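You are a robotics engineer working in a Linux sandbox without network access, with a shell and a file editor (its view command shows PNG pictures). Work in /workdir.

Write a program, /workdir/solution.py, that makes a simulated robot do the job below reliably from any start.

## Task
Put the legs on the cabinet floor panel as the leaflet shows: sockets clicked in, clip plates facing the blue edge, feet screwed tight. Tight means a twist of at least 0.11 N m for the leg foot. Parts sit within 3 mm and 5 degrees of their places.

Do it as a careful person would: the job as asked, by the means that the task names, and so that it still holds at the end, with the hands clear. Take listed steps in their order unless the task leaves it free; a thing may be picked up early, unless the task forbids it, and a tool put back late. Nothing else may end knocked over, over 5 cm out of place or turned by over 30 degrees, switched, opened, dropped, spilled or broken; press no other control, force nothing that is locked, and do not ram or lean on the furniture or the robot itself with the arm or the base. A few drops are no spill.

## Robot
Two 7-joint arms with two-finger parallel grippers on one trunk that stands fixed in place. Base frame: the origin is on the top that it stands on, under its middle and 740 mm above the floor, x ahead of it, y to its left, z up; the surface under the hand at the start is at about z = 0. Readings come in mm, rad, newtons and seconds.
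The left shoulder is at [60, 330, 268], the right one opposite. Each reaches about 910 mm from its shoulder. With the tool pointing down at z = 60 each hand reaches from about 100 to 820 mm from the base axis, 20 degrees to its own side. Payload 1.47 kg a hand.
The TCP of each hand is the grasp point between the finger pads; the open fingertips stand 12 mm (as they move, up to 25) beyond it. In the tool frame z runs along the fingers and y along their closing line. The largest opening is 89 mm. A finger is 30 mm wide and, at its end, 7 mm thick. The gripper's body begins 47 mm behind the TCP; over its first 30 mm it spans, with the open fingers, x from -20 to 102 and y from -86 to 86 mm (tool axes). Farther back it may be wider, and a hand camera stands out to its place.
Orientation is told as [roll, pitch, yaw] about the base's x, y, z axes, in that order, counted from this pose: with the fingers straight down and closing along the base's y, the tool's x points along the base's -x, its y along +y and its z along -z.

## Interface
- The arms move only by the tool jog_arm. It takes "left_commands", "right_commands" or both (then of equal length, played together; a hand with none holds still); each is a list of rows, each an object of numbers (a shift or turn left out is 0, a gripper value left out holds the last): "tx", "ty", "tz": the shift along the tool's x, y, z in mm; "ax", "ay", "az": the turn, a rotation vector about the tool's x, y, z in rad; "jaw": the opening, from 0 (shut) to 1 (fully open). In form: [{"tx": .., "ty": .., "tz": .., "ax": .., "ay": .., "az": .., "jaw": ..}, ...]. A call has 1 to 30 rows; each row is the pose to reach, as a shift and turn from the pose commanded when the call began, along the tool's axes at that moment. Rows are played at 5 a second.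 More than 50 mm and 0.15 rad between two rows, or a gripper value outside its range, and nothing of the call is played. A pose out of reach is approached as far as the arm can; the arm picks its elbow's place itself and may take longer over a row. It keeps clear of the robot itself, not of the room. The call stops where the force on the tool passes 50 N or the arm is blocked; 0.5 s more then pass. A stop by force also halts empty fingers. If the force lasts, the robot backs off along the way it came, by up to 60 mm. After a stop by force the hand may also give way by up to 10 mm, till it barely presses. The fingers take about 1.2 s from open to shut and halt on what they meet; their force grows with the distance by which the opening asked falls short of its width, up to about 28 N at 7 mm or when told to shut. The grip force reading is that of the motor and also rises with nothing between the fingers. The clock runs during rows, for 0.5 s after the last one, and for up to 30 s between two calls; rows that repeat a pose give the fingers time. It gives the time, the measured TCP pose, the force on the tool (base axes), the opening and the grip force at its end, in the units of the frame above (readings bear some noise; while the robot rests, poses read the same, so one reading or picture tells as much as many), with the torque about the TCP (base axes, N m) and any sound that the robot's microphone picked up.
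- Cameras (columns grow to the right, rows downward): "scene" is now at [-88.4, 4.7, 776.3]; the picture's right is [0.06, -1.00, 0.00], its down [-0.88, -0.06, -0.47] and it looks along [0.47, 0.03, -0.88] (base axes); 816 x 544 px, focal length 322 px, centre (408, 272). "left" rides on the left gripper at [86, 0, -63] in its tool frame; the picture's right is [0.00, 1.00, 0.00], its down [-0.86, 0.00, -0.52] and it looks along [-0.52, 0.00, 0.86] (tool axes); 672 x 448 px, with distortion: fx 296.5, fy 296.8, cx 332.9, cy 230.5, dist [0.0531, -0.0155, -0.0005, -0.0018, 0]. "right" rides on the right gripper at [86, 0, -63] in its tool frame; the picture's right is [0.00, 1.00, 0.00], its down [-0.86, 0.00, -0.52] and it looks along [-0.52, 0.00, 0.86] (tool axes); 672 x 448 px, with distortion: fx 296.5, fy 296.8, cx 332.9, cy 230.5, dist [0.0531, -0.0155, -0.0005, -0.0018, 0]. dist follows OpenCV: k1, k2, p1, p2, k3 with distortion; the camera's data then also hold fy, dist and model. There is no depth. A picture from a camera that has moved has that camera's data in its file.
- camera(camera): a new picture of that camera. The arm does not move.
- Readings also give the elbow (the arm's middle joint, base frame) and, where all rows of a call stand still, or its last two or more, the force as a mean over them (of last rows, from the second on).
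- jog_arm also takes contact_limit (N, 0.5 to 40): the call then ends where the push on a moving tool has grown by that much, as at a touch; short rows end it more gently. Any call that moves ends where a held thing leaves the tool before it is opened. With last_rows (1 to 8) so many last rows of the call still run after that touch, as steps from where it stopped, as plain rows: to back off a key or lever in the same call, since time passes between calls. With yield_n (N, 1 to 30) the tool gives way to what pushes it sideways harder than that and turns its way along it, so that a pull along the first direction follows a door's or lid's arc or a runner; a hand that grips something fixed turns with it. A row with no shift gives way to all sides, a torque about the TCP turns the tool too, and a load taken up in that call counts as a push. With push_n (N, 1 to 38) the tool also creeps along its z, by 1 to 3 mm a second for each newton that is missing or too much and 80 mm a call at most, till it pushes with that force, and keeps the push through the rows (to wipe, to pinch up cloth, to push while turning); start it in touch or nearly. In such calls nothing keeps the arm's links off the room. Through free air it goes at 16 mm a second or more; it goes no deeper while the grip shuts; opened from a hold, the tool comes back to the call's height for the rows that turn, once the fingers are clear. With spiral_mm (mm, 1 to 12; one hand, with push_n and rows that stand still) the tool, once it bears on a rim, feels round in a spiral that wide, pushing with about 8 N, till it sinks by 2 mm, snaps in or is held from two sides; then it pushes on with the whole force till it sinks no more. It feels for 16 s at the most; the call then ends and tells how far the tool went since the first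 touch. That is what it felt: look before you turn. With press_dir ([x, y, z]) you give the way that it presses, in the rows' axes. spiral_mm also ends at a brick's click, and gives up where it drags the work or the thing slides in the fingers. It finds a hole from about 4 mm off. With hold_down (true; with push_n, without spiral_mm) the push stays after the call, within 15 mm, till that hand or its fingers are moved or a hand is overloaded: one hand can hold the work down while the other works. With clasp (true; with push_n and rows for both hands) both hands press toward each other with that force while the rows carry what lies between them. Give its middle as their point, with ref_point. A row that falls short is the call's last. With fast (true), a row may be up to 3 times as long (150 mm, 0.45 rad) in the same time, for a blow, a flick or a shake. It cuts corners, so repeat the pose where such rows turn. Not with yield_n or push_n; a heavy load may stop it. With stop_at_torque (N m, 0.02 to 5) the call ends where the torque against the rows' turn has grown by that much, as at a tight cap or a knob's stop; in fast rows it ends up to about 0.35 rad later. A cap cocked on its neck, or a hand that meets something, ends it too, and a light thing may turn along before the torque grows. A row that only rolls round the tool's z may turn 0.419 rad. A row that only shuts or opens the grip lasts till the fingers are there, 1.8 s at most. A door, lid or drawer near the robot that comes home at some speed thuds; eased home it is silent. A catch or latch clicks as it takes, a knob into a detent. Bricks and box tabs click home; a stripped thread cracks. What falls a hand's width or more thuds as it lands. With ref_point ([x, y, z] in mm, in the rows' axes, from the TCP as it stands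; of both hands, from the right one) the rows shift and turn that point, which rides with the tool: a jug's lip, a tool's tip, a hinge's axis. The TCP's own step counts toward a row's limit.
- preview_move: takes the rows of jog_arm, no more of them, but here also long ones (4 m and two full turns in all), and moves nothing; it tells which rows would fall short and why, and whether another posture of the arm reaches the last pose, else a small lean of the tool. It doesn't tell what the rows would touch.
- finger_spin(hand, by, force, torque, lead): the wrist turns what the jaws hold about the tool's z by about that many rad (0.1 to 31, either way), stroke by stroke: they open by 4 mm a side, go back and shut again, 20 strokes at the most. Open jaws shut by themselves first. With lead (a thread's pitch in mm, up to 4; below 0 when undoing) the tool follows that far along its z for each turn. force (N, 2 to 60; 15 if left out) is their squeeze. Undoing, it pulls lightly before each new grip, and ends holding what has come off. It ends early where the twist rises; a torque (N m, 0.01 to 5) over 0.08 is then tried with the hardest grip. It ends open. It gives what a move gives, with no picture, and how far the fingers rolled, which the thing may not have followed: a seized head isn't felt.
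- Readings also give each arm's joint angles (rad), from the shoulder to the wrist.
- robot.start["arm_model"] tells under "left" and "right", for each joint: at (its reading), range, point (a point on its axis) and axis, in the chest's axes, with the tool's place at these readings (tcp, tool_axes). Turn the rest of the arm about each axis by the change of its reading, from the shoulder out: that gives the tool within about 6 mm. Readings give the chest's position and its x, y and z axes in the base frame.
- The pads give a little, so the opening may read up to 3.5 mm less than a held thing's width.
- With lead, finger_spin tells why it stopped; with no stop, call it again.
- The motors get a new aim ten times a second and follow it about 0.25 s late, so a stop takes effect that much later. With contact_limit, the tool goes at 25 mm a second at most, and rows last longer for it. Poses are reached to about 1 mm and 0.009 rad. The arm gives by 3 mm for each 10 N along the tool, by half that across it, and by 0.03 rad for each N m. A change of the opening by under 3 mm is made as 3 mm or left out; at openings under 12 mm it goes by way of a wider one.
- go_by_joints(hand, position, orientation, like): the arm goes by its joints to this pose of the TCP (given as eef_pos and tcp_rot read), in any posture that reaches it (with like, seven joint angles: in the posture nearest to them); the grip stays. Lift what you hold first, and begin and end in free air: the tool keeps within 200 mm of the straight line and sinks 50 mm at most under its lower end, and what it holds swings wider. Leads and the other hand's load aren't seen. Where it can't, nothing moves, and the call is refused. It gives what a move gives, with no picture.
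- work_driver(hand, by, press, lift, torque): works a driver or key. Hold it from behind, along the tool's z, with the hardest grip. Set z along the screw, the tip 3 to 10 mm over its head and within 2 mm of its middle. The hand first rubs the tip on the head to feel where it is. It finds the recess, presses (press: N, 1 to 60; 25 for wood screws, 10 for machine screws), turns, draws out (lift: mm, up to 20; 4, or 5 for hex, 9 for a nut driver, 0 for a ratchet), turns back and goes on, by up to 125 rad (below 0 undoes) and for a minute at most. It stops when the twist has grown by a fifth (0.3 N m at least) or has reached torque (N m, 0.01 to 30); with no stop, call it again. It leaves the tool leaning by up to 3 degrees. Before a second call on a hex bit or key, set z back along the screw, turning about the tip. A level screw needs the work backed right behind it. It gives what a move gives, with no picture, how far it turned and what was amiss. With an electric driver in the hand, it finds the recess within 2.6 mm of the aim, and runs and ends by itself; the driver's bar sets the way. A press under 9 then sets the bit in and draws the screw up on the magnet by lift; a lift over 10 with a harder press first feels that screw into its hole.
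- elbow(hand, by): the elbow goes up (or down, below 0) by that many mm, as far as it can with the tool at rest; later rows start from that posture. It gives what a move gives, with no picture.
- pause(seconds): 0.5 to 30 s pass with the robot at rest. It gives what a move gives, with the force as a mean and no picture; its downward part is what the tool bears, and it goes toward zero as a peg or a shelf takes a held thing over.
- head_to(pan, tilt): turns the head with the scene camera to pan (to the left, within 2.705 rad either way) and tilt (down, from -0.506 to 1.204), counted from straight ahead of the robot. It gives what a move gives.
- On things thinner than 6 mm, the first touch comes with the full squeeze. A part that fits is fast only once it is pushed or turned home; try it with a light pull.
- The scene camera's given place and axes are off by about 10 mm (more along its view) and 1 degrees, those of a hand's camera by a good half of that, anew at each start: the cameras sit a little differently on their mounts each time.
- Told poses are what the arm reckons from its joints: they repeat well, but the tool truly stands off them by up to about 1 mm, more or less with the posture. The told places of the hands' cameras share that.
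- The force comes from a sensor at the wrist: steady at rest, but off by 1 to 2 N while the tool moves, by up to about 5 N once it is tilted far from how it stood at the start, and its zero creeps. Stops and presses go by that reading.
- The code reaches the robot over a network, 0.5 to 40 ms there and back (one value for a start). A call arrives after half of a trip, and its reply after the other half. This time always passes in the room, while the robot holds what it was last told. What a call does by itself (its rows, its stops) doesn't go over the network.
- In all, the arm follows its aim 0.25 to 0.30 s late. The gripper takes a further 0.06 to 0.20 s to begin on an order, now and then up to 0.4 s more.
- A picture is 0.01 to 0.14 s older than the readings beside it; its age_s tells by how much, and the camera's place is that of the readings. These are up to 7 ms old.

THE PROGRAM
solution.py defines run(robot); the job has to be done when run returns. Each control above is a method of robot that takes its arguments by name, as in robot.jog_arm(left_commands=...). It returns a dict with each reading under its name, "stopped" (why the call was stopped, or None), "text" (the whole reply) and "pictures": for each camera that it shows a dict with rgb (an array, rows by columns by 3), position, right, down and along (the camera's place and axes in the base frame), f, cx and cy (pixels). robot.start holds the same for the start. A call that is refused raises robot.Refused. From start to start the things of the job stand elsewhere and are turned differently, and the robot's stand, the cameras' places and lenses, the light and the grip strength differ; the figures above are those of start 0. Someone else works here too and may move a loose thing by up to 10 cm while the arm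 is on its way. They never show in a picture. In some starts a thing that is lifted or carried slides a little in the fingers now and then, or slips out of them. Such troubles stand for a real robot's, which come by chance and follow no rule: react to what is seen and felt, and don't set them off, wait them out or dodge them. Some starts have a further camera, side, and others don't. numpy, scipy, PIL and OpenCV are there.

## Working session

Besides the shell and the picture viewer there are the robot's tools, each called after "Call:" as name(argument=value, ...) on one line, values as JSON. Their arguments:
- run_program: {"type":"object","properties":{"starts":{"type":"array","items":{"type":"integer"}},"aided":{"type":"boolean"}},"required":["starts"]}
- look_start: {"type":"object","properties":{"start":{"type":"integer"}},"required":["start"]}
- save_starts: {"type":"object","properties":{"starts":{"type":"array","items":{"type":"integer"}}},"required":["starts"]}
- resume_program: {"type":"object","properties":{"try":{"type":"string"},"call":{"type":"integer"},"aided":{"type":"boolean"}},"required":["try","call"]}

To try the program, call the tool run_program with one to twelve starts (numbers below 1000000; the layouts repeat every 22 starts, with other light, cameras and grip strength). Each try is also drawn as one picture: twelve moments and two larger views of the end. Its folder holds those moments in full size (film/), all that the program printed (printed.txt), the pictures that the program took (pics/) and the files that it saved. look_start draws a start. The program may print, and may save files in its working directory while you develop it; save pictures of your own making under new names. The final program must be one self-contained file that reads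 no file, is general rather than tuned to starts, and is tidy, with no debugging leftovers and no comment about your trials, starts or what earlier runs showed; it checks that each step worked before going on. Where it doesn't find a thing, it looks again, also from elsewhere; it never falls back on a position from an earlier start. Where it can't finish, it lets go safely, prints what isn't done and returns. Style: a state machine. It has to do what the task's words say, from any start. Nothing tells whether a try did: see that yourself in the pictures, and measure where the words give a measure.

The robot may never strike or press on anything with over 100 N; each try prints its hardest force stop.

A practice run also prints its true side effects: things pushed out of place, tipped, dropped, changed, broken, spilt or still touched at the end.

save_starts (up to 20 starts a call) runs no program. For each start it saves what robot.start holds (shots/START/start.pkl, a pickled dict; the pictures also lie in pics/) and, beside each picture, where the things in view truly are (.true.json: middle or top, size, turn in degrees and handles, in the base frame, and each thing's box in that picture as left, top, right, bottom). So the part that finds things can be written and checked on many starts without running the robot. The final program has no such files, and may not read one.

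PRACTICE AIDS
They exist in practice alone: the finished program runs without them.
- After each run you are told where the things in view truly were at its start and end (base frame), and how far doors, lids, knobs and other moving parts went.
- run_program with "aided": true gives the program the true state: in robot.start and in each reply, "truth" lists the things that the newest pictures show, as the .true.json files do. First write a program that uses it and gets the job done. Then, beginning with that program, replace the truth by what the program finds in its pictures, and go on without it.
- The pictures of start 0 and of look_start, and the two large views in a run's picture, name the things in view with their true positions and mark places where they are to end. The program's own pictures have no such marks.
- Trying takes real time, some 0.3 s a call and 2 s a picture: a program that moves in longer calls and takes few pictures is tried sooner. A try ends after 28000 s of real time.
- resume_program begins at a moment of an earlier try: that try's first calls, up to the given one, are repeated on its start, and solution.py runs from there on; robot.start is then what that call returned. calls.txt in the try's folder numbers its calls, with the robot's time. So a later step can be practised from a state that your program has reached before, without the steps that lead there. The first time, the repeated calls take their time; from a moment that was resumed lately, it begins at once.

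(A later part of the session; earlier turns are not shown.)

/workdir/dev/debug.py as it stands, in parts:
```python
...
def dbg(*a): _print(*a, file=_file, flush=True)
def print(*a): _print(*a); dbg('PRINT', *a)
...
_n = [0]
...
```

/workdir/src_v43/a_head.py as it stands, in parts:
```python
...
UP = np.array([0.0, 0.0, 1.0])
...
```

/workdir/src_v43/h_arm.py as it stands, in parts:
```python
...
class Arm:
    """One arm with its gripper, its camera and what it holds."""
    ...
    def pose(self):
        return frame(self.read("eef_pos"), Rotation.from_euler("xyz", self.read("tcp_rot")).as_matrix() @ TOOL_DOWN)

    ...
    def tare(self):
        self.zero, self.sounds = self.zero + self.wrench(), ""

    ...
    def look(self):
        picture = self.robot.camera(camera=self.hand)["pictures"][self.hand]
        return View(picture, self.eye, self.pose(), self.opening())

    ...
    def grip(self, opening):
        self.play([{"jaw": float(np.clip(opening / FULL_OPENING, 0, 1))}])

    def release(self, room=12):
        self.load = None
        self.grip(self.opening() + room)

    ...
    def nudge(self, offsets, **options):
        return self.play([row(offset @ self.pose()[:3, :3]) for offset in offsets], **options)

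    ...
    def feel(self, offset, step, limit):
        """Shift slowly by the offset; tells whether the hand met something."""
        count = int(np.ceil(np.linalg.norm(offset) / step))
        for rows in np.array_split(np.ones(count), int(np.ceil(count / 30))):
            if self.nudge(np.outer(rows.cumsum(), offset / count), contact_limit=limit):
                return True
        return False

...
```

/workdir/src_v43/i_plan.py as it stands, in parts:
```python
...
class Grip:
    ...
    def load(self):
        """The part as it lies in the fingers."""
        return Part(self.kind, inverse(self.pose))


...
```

View /workdir/runs/044_start442/film.png

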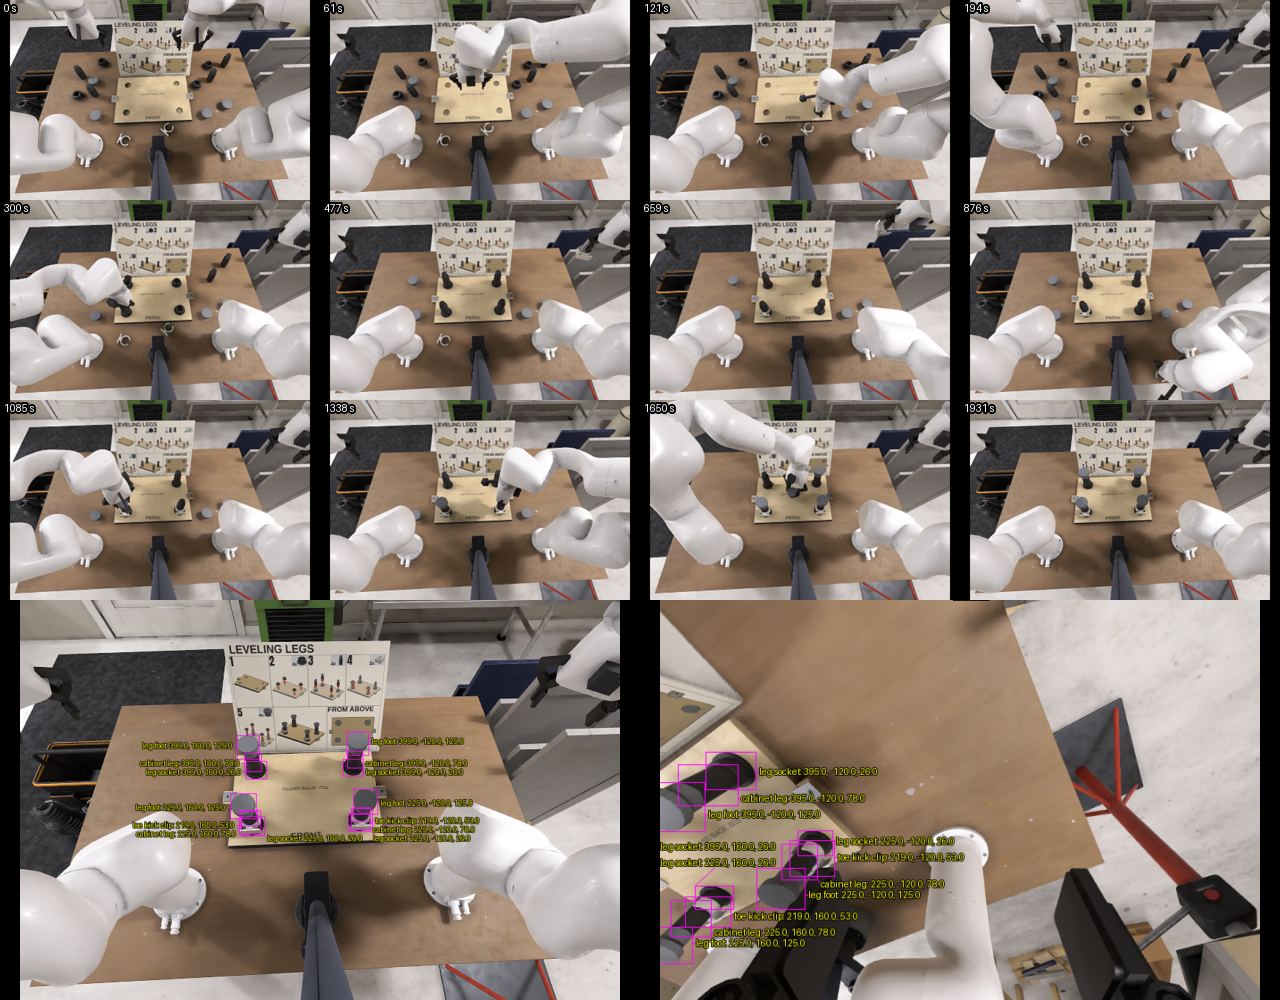

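```bash
cd /workdir && python3 - <<'E'
import cv2,numpy as np,glob
ns=[318,321,323,332,334,342,349,405,413,415,421,423,425,514,518,522,527,534,541,569,575,580,586,588]
ims=[]
for n in ns:
    f=glob.glob(f'runs/044_start442/pics/{n:03d}_*.png')[0]; im=cv2.resize(cv2.imread(f),(480,320),interpolation=cv2.INTER_AREA)
    cv2.putText(im,f.split('/')[-1][:-4],(4,18),0,.6,(0,0,0),3); cv2.putText(im,f.split('/')[-1][:-4],(4,18),0,.6,(255,255,255),1); ims.append(im)
cv2.imwrite('view/a.png',np.vstack([np.hstack(ims[i:i+4]) for i in range(0,12,4)]))
cv2.imwrite('view/b.png',np.vstack([np.hstack(ims[i:i+4]) for i in range(12,24,4)]))
E
```

```text
(no output)
```

View /workdir/view/a.png

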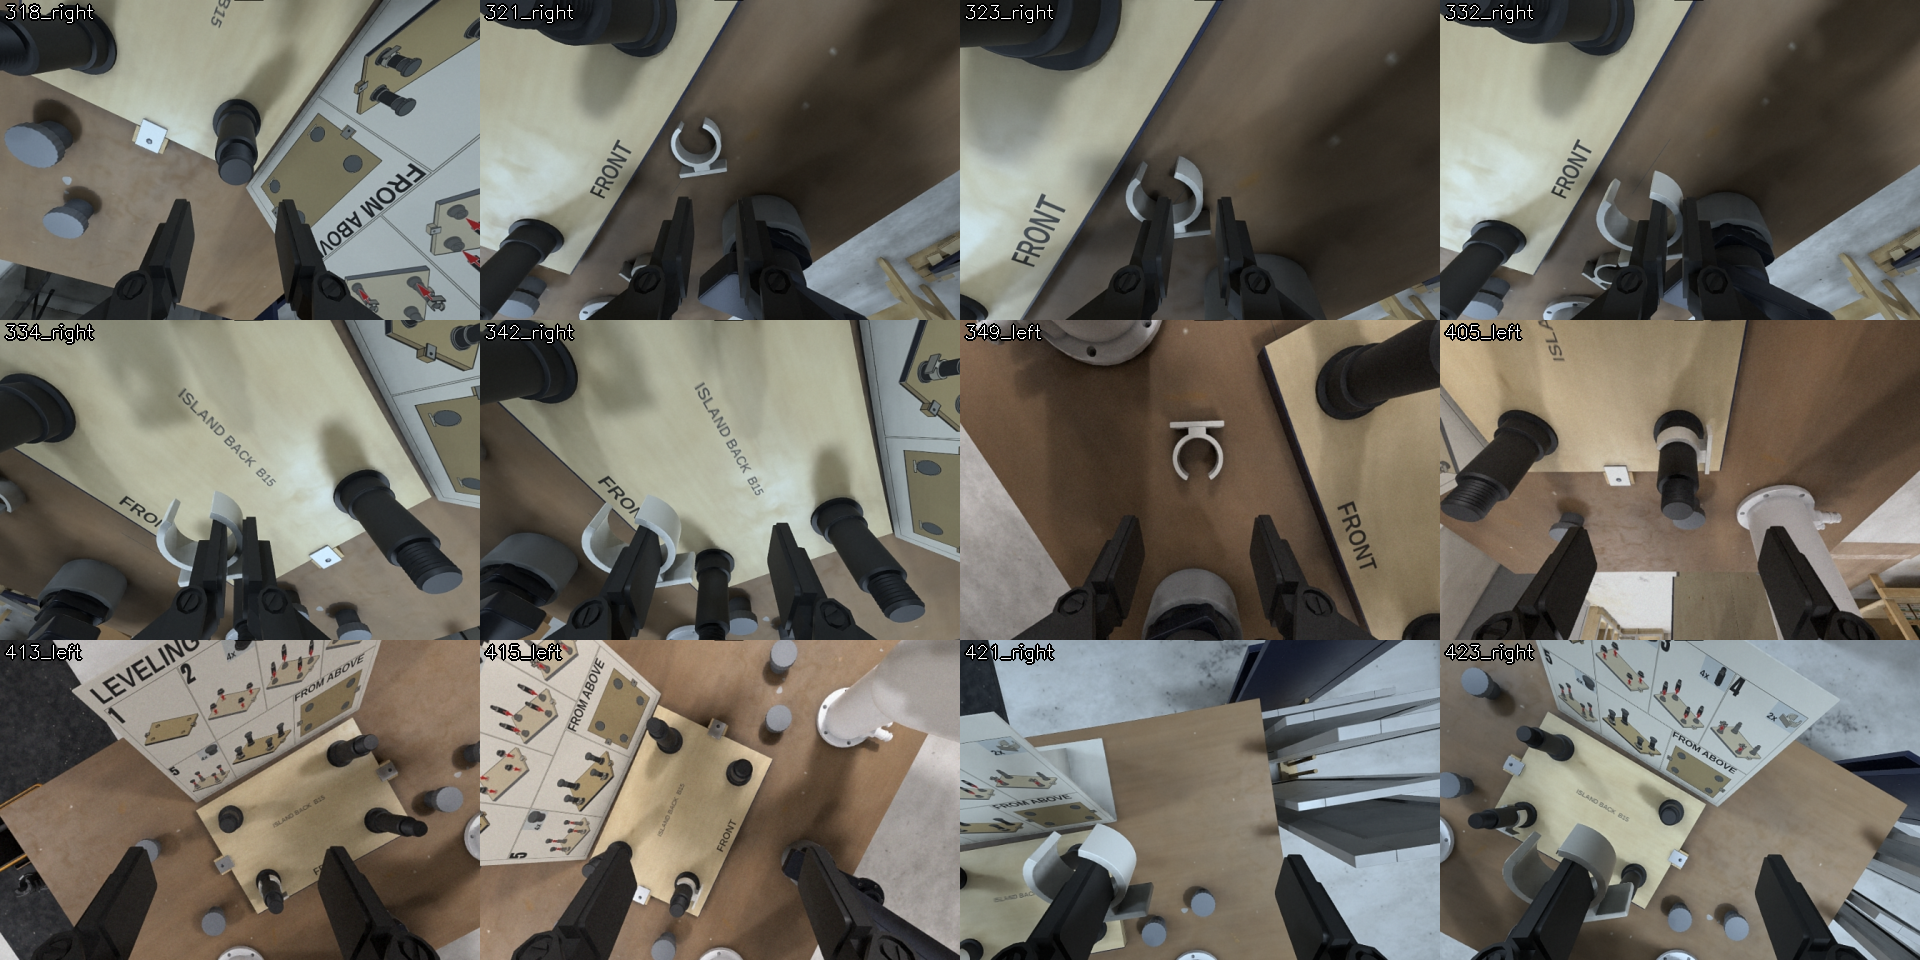

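View /workdir/view/b.png

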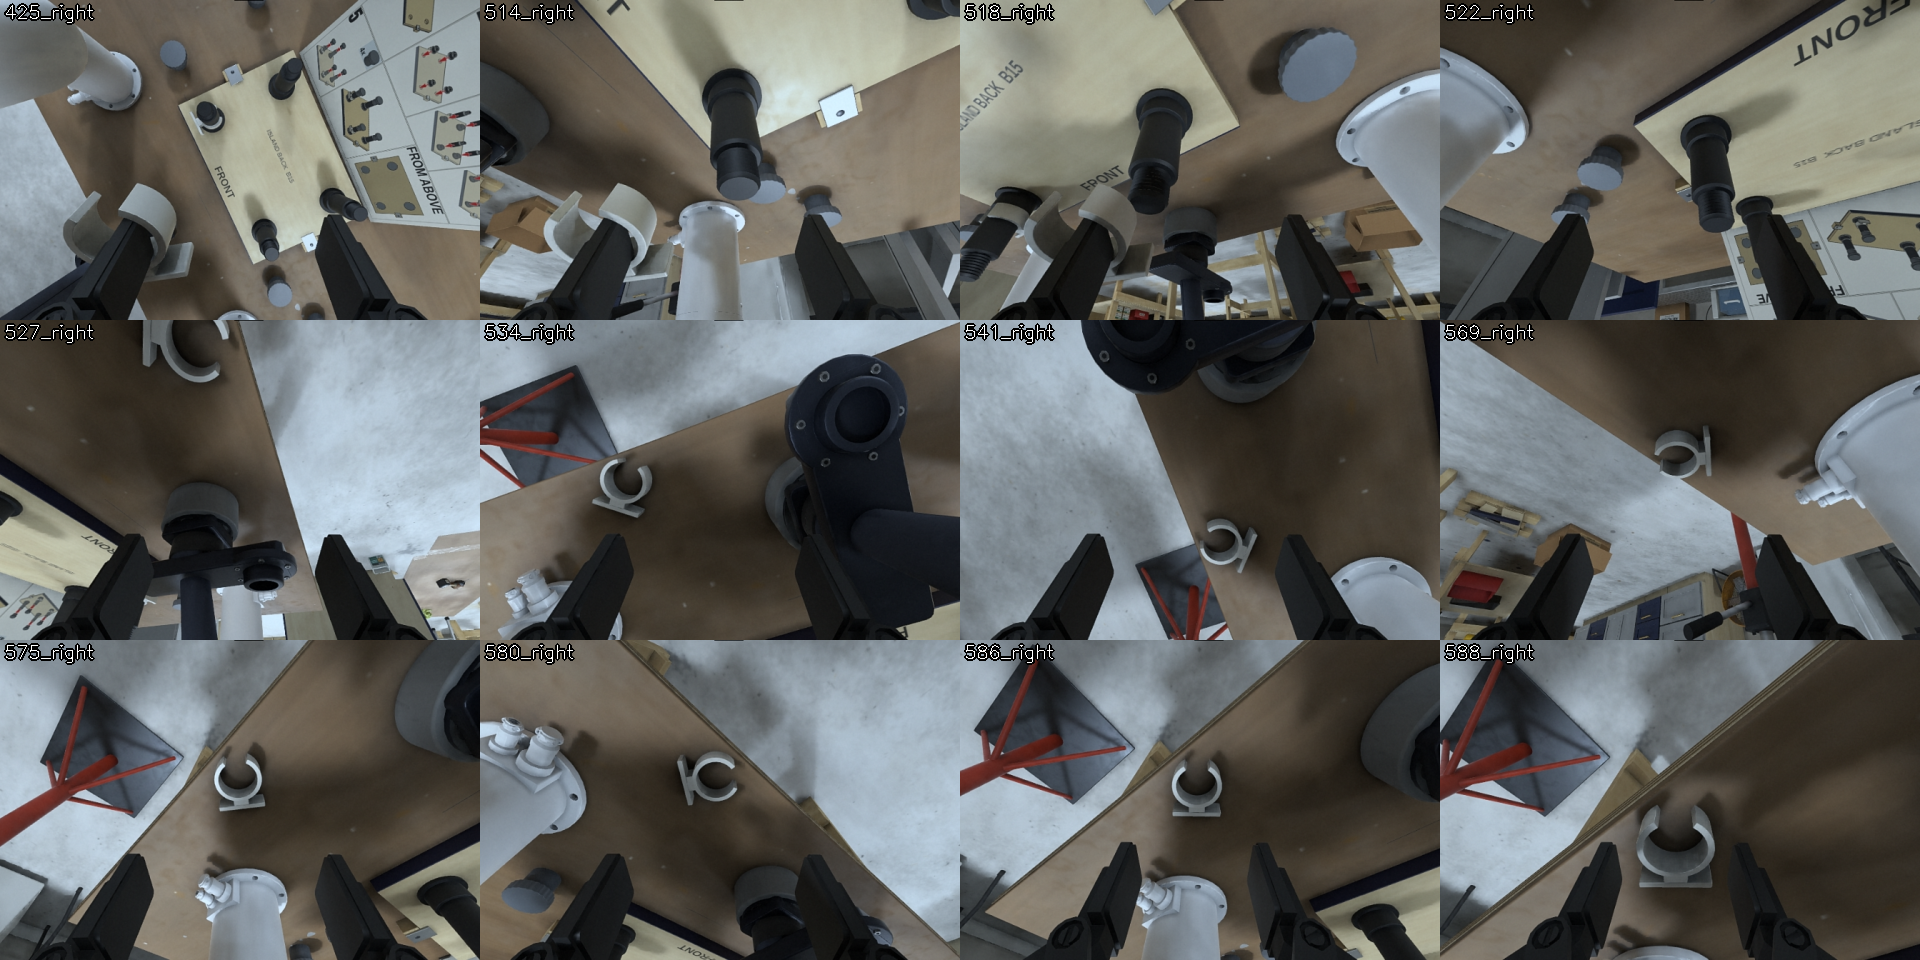

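```bash
cd /workdir && python3 - <<'E'
import cv2,numpy as np,glob,json
ims=[]
for n in [323,332,334,342,421,514]:
    f=glob.glob(f'runs/044_start442/pics/{n:03d}_*.png')[0]; im=cv2.imread(f)[200:448,130:450]
    im=cv2.resize((255*(im/255.)**.6).astype(np.uint8),None,fx=2,fy=2,interpolation=cv2.INTER_CUBIC)
    cv2.putText(im,str(n),(4,18),0,.6,(0,0,255),2); ims.append(im)
    j=json.load(open(f[:-4]+'.json')); print(n,{k:j[k] for k in ('position','along')})
cv2.imwrite('view/a.png',np.vstack([np.hstack(ims[:3]),np.hstack(ims[3:])]))
E
sed -n 305,335p runs/044_start442/calls.txt | tr '\n' ';'; echo; grep -l "op 2[0-9].0\|op 18.0\|op 25" runs/04*/debug.txt runs/03[5-9]*/debug.txt | tr '\n' ' '
```

```text
323 {'position': [168.4, -137.8, 118.4], 'along': [-0.2992, 0.4236, -0.855]}
332 {'position': [167.9, -137.2, 201.3], 'along': [-0.2986, 0.424, -0.855]}
334 {'position': [381.8, 71.6, 219.4], 'along': [-0.3567, -0.3834, -0.8519]}
342 {'position': [351.6, 94.8, 218.3], 'along': [-0.2583, -0.4514, -0.8541]}
421 {'position': [489.8, -405.5, 495.7], 'along': [-0.0556, 0.0094, -0.9984]}
514 {'position': [267.5, -25.0, 209.4], 'along': [-0.3925, -0.608, -0.6902]}
305 472.8 s jog_arm;306 475.4 s go_by_joints;307 476.8 s jog_arm;308 480.8 s go_by_joints;309 480.9 s camera;310 484.9 s jog_arm;311 484.9 s camera;312 485.0 s preview_move;313 485.7 s jog_arm;314 487.5 s jog_arm;315 489.4 s jog_arm;316 491.0 s jog_arm;317 491.0 s camera;318 496.0 s go_by_joints;319 496.0 s camera;320 500.0 s jog_arm;321 501.7 s jog_arm;322 504.4 s jog_arm;323 505.6 s jog_arm;324 507.1 s jog_arm;325 508.7 s jog_arm;326 510.1 s jog_arm;327 510.1 s camera;328 514.4 s jog_arm;329 514.4 s camera;330 514.5 s preview_move;331 515.3 s jog_arm;332 516.2 s jog_arm;333 517.6 s jog_arm;334 519.5 s jog_arm;335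 521.3 s jog_arm;
runs/040_start200/debug.txt runs/040_start213/debug.txt runs/040_start214/debug.txt runs/042_start258/debug.txt runs/043_start280/debug.txt runs/037_start134/debug.txt runs/037_start147/debug.txt runs/037_start148/debug.txt runs/038_start171/debug.txt 
```

View /workdir/view/a.png

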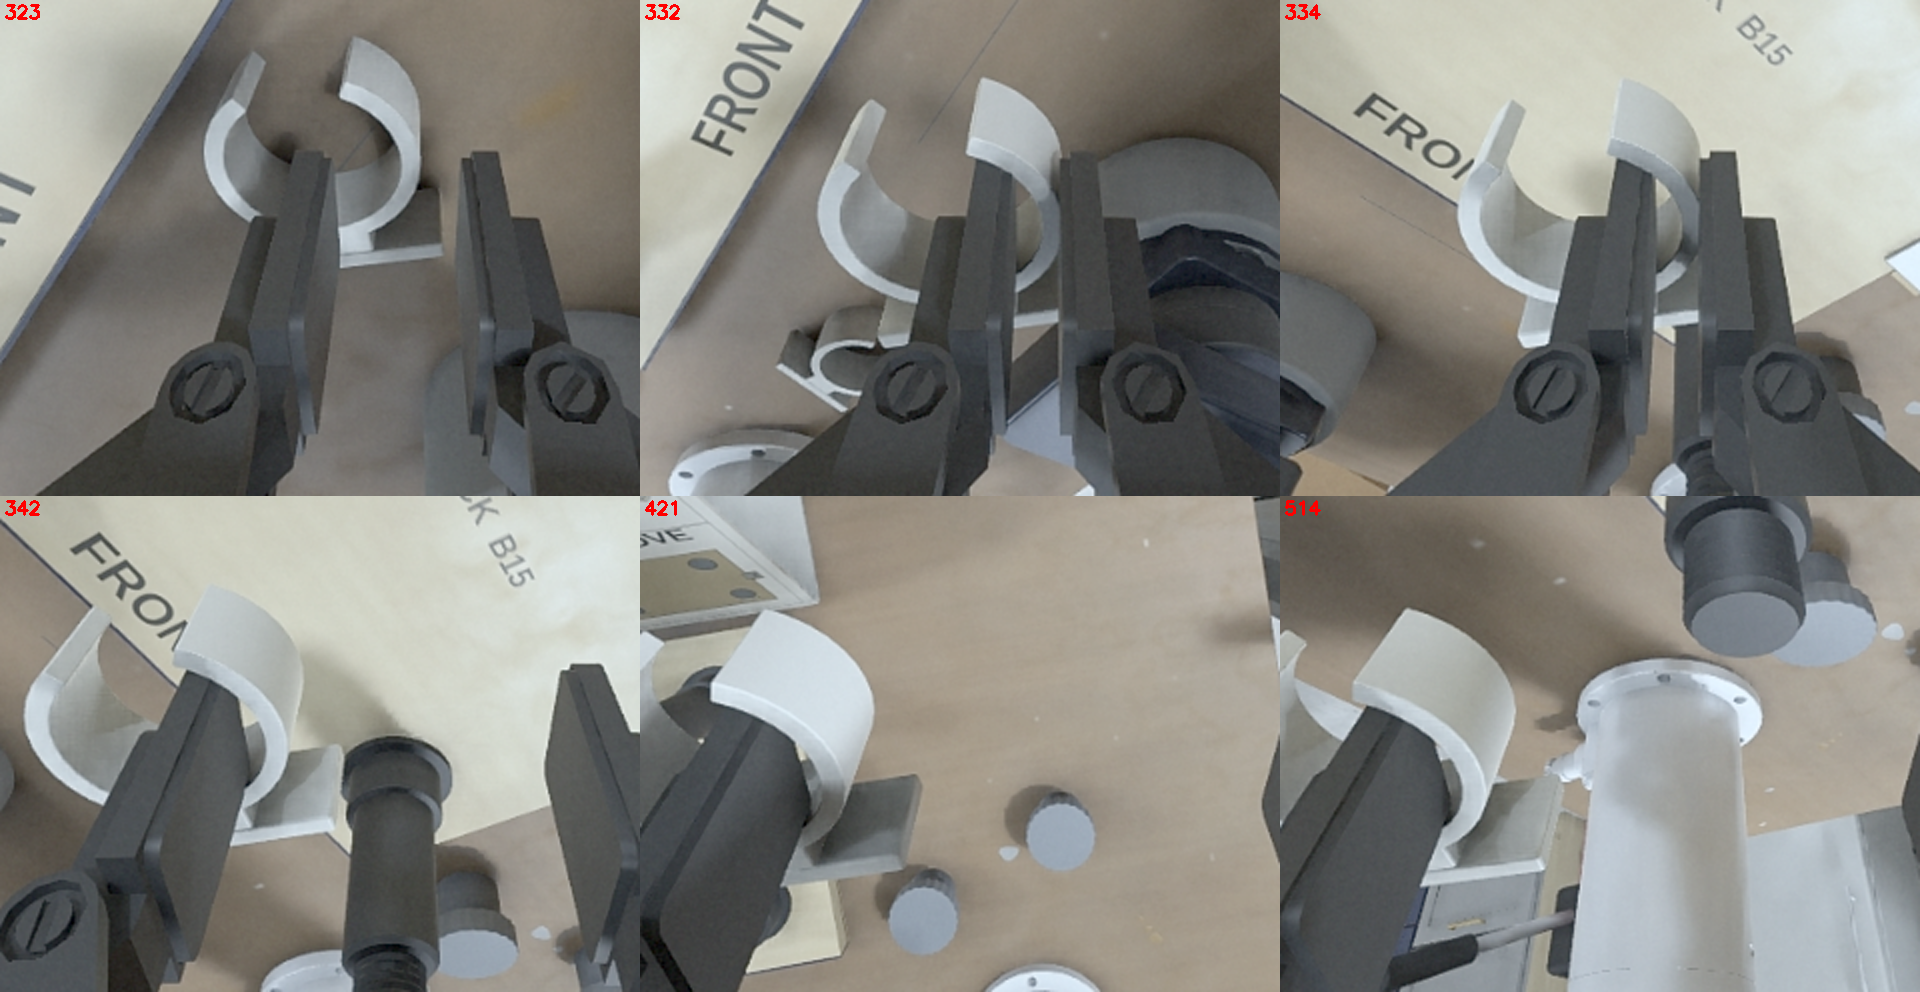

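```bash
cd /workdir && cat dev/mk.sh && cat > dev/x47.py <<'E'

# does a finger that is wedged in a clip's ring come free when it slides down?
def _run(robot):
    arm = Arm(robot, 'right', dict(robot.start)); arm.tare()
    z0 = arm.pose()[2, 3]
    def to(z, step=10, limit=6): arm.feel(UP * (z - arm.pose()[2, 3]), step, limit)
    def peek(tag):
        to(z0 + 30); v = arm.look(); dbg('PRINT', tag, _n[0])
    def slide():
        for _ in range(7): arm.nudge([-UP, -UP])
    peek('as it was')
    to(z0); slide(); peek('after slide')
    for k in range(8):
        to(z0 + 1); arm.grip(0); to(z0 + 30); to(z0 + 8, 4, 4); arm.feel(-UP * 14, 1, 2.5); arm.release()
        if k % 2: arm.feel(-UP * 7, 1, 12)
        peek(f'round {k} slide {k % 2}')
E
dev/mk.sh x47.py
```

```text
#!/bin/sh
cd /workdir; cat src/*.py dev/debug.py dev/$1 > solution.py; python3 -m py_compile solution.py
```

Call:
resume_program(try="044_start442", call=323)

```text
start 442: the program ran to its end; ended at 632 s after 80 calls; force stops 0; side effects: legs clip1 is still touched; picture: runs/045_start442/film.png
truly, at the start (base frame, mm): cabinet leg middle [345.0, 343.0, 52.0], turned 61.0 degrees; toe kick clip middle [81.0, 164.0, 10.0], turned 157.0 degrees; cabinet leg middle [526.0, -429.0, 52.0], turned 163.0 degrees; toe kick clip middle [130.0, -52.0, 10.0], turned -134.0 degrees; cabinet leg middle [470.0, 431.0, 52.0], turned -172.0 degrees; cabinet leg middle [418.0, -321.0, 52.0], turned -75.0 degrees; leg socket middle [340.0, 435.0, 18.0], turned -13.0 degrees; leg foot middle [427.0, 358.0, 19.0], turned 7.0 degrees; leg socket middle [522.0, -332.0, 18.0], turned -152.0 degrees; leg foot middle [245.0, -376.0, 19.0], turned 176.0 degrees; leg socket middle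 [571.0, 327.0, 18.0], turned 61.0 degrees; leg foot middle [210.0, 313.0, 19.0], turned 118.0 degrees; leg socket middle [383.0, -236.0, 18.0], turned 180.0 degrees; leg foot middle [198.0, -257.0, 19.0], turned -56.0 degrees; leaflet middle [558.0, 1.0, 133.0], turned -91.0 degrees
truly, at the end (base frame, mm): cabinet leg middle [395.0, 160.0, 78.0], turned -14.0 degrees; toe kick clip middle [315.0, 15.0, 29.0], turned 45.0 degrees; cabinet leg middle [395.0, -120.0, 78.0], turned -62.0 degrees; toe kick clip middle [299.0, -442.0, 353.0], turned -106.0 degrees; cabinet leg middle [225.0, 160.0, 78.0], turned 149.0 degrees; cabinet leg middle [225.0, -120.0, 78.0], turned 1.0 degrees; leg socket middle [395.0, 160.0, 26.0], turned 167.0 degrees; leg foot middle [427.0, 358.0, 19.0], turned 7.0 degrees; leg socket middle [395.0, -120.0, 26.0], turned -62.0 degrees; leg foot middle [245.0, -376.0, 19.0], turned 176.0 degrees; leg socket middle [225.0, 160.0, 26.0], turned -30.0 degrees; leg foot middle [210.0, 313.0, 19.0], turned 118.0 degrees; leg socket middle [225.0, -120.0, 26.0], turned -90.0 degrees; leg foot middle [198.0, -257.0, 19.0], turned -56.0 degrees; leaflet middle [558.0, 1.0, 133.0], turned -91.0 degrees
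```

```bash
cd /workdir && python3 - <<'E'
import glob
d='runs/044_start442'
fs=[f for f in sorted(glob.glob(d+'/pics/*.png'),key=lambda f:int(f.split('/')[-1].split('_')[0])) if '/000_' not in f]
calls=[l.split() for l in open(d+'/calls.txt')]
cams=[int(c[0]) for c in calls if c[-1]=='camera']
print(len(fs),len(cams))
m={f.split('/')[-1][:-4]:c for f,c in zip(fs,cams)}
print({k:v for k,v in m.items() if 315<int(k.split('_')[0])<352})
a,b=m['334_right'],m['342_right']
print([' '.join(c) for c in calls[a-1:b]])
E
```

```text
183 183
{'318_right': 280, '321_right': 283, '323_right': 285, '332_right': 293, '334_right': 295, '342_right': 303, '349_left': 309, '351_left': 311}
['295 456.5 s camera', '296 460.4 s jog_arm', '297 462.0 s jog_arm', '298 464.3 s jog_arm', '299 465.5 s jog_arm', '300 466.8 s jog_arm', '301 468.6 s jog_arm', '302 469.5 s jog_arm', '303 469.6 s camera']
```

Call:
resume_program(try="044_start442", call=299)

```text
start 442: the program ran to its end; ended at 582 s after 80 calls; force stops 0; side effects: none; picture: runs/046_start442/film.png
truly, at the start (base frame, mm): cabinet leg middle [345.0, 343.0, 52.0], turned 61.0 degrees; toe kick clip middle [81.0, 164.0, 10.0], turned 157.0 degrees; cabinet leg middle [526.0, -429.0, 52.0], turned 163.0 degrees; toe kick clip middle [130.0, -52.0, 10.0], turned -134.0 degrees; cabinet leg middle [470.0, 431.0, 52.0], turned -172.0 degrees; cabinet leg middle [418.0, -321.0, 52.0], turned -75.0 degrees; leg socket middle [340.0, 435.0, 18.0], turned -13.0 degrees; leg foot middle [427.0, 358.0, 19.0], turned 7.0 degrees; leg socket middle [522.0, -332.0, 18.0], turned -152.0 degrees; leg foot middle [245.0, -376.0, 19.0], turned 176.0 degrees; leg socket middle [571.0, 327.0, 18.0],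 turned 61.0 degrees; leg foot middle [210.0, 313.0, 19.0], turned 118.0 degrees; leg socket middle [383.0, -236.0, 18.0], turned 180.0 degrees; leg foot middle [198.0, -257.0, 19.0], turned -56.0 degrees; leaflet middle [558.0, 1.0, 133.0], turned -91.0 degrees
truly, at the end (base frame, mm): cabinet leg middle [395.0, 160.0, 78.0], turned -14.0 degrees; toe kick clip middle [81.0, 164.0, 10.0], turned 157.0 degrees; cabinet leg middle [395.0, -120.0, 78.0], turned -62.0 degrees; toe kick clip middle [304.0, 17.0, 29.0], turned -32.0 degrees; cabinet leg middle [225.0, 160.0, 78.0], turned 149.0 degrees; cabinet leg middle [225.0, -120.0, 78.0], turned 1.0 degrees; leg socket middle [395.0, 160.0, 26.0], turned 167.0 degrees; leg foot middle [427.0, 358.0, 19.0], turned 7.0 degrees; leg socket middle [395.0, -120.0, 26.0], turned -62.0 degrees; leg foot middle [245.0, -376.0, 19.0], turned 176.0 degrees; leg socket middle [225.0, 160.0, 26.0], turned -30.0 degrees; leg foot middle [210.0, 313.0, 19.0], turned 118.0 degrees; leg socket middle [225.0, -120.0, 26.0], turned -90.0 degrees; leg foot middle [198.0, -257.0, 19.0], turned -56.0 degrees; leaflet middle [558.0, 1.0, 133.0], turned -91.0 degrees
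```

```bash
cd /workdir && cut -c1-150 runs/046_start442/debug.txt | head -60; python3 - <<'E'
import cv2,numpy as np,glob
fs=sorted(glob.glob('runs/046_start442/pics/*right.png'),key=lambda f:int(f.split('/')[-1].split('_')[0]))[-10:]
ims=[]
for f in fs:
    im=cv2.imread(f)[170:448,180:480]; im=(255*(im/255.)**.6).astype(np.uint8); cv2.putText(im,f.split('/')[-1][:3],(4,18),0,.6,(0,0,255),2); ims.append(im)
cv2.imwrite('view/a.png',np.vstack([np.hstack(ims[:5]),np.hstack(ims[5:])]))
E
```

```text
   1 t467 r jog3 cont6 [324.3 6.5 87.2] [0.2 -0.3 -132.8] F[0.1 0.0 -0.4] T[-0.01 0.02 -0.01] op21.6  
   2 look
PRINT as it was 2
   3 t469 r jog4 cont6 [324.1 6.9 56.8] [0.2 -0.4 -132.8] F[0.1 -0.2 0.6] T[0.01 0.05 0.00] op21.6  
   4 t470 r jog2  [324.2 7.1 56.8] [0.2 -0.4 -132.8] F[-0.1 -0.6 2.4] T[-0.02 0.09 0.00] op21.6  
   5 t471 r jog2  [324.0 6.7 54.1] [0.2 -0.4 -132.8] F[0.0 0.3 -0.4] T[-0.05 -0.01 0.00] op21.6  
   6 t472 r jog2  [323.9 6.5 52.8] [0.2 -0.4 -132.8] F[0.1 0.1 -0.3] T[-0.03 0.02 0.00] op21.6  
   7 t473 r jog2  [324.0 6.7 52.0] [0.2 -0.4 -132.8] F[0.2 0.2 -0.4] T[-0.03 0.03 -0.01] op21.6  
   8 t474 r jog2  [323.8 6.4 50.8] [0.2 -0.4 -132.8] F[0.3 0.0 -0.3] T[-0.02 0.04 0.00] op21.6  
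   9 t475 r jog2  [324.0 6.5 49.7] [0.2 -0.4 -132.8] F[0.3 0.1 -0.3] T[-0.02 0.03 0.00] op21.6  
   10 t476 r jog2  [324.0 6.5 49.8] [0.2 -0.4 -132.8] F[0.2 0.2 -0.4] T[-0.03 0.03 0.00] op21.6  
   11 t478 r jog4 cont6 [323.7 6.5 86.5] [0.2 -0.4 -132.8] F[0.2 -0.1 -0.5] T[0.00 0.03 0.00] op21.6  
   12 look
PRINT after slide 12
   13 t480 r jog3 cont6 [323.8 6.4 57.4] [0.2 -0.4 -132.8] F[0.4 0.2 -0.5] T[-0.03 0.07 0.00] op21.6  
   14 t481 r jog1  [323.8 6.4 57.2] [0.2 -0.4 -132.8] F[0.4 0.2 -0.4] T[-0.04 0.06 0.00] op10.0  
   15 t482 r jog3 cont6 [323.9 6.4 86.9] [0.2 -0.4 -132.8] F[0.2 0.1 -0.6] T[-0.02 0.03 -0.01] op10.0  
   16 t484 r jog6 cont4 [324.2 6.3 64.8] [0.2 -0.4 -132.8] F[0.2 0.0 -0.3] T[-0.02 0.03 0.00] op10.0  
   17 t487 r jog14 cont2.5 [324.7 7.5 57.1] [0.2 -0.4 -132.8] F[0.2 0.0 0.1] T[-0.02 0.04 0.00] op10.0 stopped in row 11 (right hand): the force on th
   18 t488 r jog1  [324.7 7.5 57.0] [0.2 -0.4 -132.8] F[0.2 0.0 -0.3] T[-0.01 0.04 0.00] op22.0  
   19 t490 r jog3 cont6 [323.8 7.0 86.6] [0.2 -0.4 -132.8] F[0.2 0.1 -0.5] T[-0.03 0.04 -0.01] op22.0  
   20 look
PRINT round 0 slide 0 20
   21 t492 r jog3 cont6 [324.1 7.0 58.2] [0.2 -0.4 -132.8] F[0.0 0.0 -0.3] T[-0.01 0.00 0.00] op22.0  
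   22 t493 r jog1  [324.0 7.0 58.1] [0.2 -0.4 -132.8] F[0.2 0.2 -0.2] T[-0.04 0.02 0.00] op9.6  
   23 t495 r jog3 cont6 [323.6 6.7 86.9] [0.2 -0.4 -132.8] F[0.2 -0.1 -0.5] T[0.01 0.03 -0.01] op9.6  
   24 t497 r jog6 cont4 [323.9 7.0 64.5] [0.2 -0.4 -132.8] F[0.3 0.2 -0.4] T[-0.04 0.05 -0.01] op9.6  
   25 t499 r jog14 cont2.5 [324.0 7.2 58.0] [0.2 -0.4 -132.8] F[0.1 -0.1 -0.1] T[-0.02 0.01 0.00] op9.6 stopped in row 10 (right hand): the force on t
   26 t500 r jog1  [324.0 7.2 58.0] [0.2 -0.4 -132.8] F[0.1 -0.1 -0.3] T[0.00 0.02 0.00] op22.0  
   27 t502 r jog7 cont12 [324.3 6.9 50.9] [0.2 -0.4 -132.8] F[-0.1 0.0 -0.2] T[-0.01 0.00 0.00] op22.0  
   28 t504 r jog4 cont6 [323.8 6.3 86.8] [0.2 -0.4 -132.8] F[0.2 0.0 -0.2] T[-0.01 0.04 -0.01] op22.0  
   29 look
PRINT round 1 slide 1 29
   30 t506 r jog3 cont6 [324.4 6.5 57.7] [0.2 -0.4 -132.8] F[0.1 0.1 -0.3] T[-0.02 0.03 0.00] op22.0  
   31 t507 r jog1  [324.5 6.5 57.6] [0.3 -0.4 -132.8] F[0.3 0.0 -0.4] T[-0.01 0.05 0.00] op9.6  
   32 t509 r jog3 cont6 [323.8 6.8 87.4] [0.2 -0.4 -132.8] F[-0.1 -0.1 -0.6] T[0.01 -0.01 -0.01] op9.6  
   33 t511 r jog6 cont4 [324.0 6.9 64.4] [0.3 -0.4 -132.8] F[0.1 0.6 -0.3] T[-0.10 0.00 0.00] op9.6  
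   34 t513 r jog14 cont2.5 [324.5 7.2 57.8] [0.2 -0.3 -132.8] F[0.2 0.2 -0.2] T[-0.02 0.02 0.00] op9.6 stopped in row 10 (right hand): the force on th
   35 t514 r jog1  [324.5 7.2 57.9] [0.2 -0.3 -132.8] F[0.1 0.1 0.0] T[-0.01 0.02 0.00] op22.0  
   36 t516 r jog3 cont6 [323.7 7.3 86.9] [0.2 -0.3 -132.8] F[0.0 -0.1 -0.6] T[0.00 0.01 -0.01] op22.0  
   37 look
PRINT round 2 slide 0 37
   38 t518 r jog3 cont6 [324.0 6.9 57.6] [0.2 -0.4 -132.8] F[0.2 0.2 -0.3] T[-0.04 0.02 0.00] op22.0  
   39 t519 r jog1  [324.0 6.9 57.6] [0.2 -0.4 -132.8] F[0.3 0.2 -0.4] T[-0.05 0.04 0.00] op10.0  
   40 t521 r jog3 cont6 [324.0 7.0 86.5] [0.2 -0.4 -132.8] F[0.0 0.1 -0.5] T[-0.02 0.00 -0.01] op10.0  
   41 t522 r jog6 cont4 [324.0 6.7 64.8] [0.2 -0.4 -132.8] F[0.2 -0.3 -0.3] T[0.03 0.04 0.00] op10.0  
   42 t525 r jog14 cont2.5 [324.4 7.1 57.6] [0.2 -0.3 -132.8] F[0.3 -0.2 0.0] T[0.04 0.03 0.00] op10.0 stopped in row 10 (right hand): the force on th
   43 t526 r jog1  [324.3 7.1 57.5] [0.2 -0.3 -132.8] F[0.2 -0.3 -0.2] T[0.03 0.04 0.00] op22.4  
   44 t528 r jog7 cont12 [324.0 7.4 50.5] [0.2 -0.4 -132.8] F[0.2 -0.1 -0.4] T[0.01 0.03 0.00] op22.4  
   45 t530 r jog4 cont6 [323.9 6.7 87.0] [0.2 -0.3 -132.8] F[0.3 -0.2 -0.4] T[0.03 0.04 -0.01] op22.4  
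   46 look
PRINT round 3 slide 1 46
   47 t532 r jog3 cont6 [324.2 6.7 58.0] [0.2 -0.3 -132.8] F[0.2 -0.1 -0.5] T[0.00 0.03 0.00] op22.4  
   48 t533 r jog1  [324.2 6.7 57.9] [0.2 -0.3 -132.8] F[0.3 -0.1 -0.4] T[0.01 0.05 0.00] op10.0  
   49 t535 r jog3 cont6 [323.7 6.7 86.5] [0.2 -0.3 -132.8] F[0.3 -0.5 -0.6] T[0.06 0.04 -0.01] op10.0  
   50 t537 r jog6 cont4 [324.2 7.1 65.1] [0.2 -0.3 -132.8] F[0.1 0.3 -0.5] T[-0.05 0.03 0.00] op9.6  
   51 t538 r jog14 cont2.5 [323.9 7.0 60.7] [0.2 -0.3 -132.8] F[0.3 0.0 -0.3] T[0.00 0.04 0.00] op9.6 stopped in row 7 (right hand): the force on the 
   52 t540 r jog1  [324.2 7.3 61.4] [0.2 -0.3 -132.8] F[0.3 -0.2 -0.4] T[0.02 0.04 -0.01] op22.0  
   53 t541 r jog3 cont6 [323.9 6.7 86.4] [0.2 -0.3 -132.8] F[0.4 -0.5 -0.6] T[0.07 0.05 -0.01] op22.0  
   54 look
```

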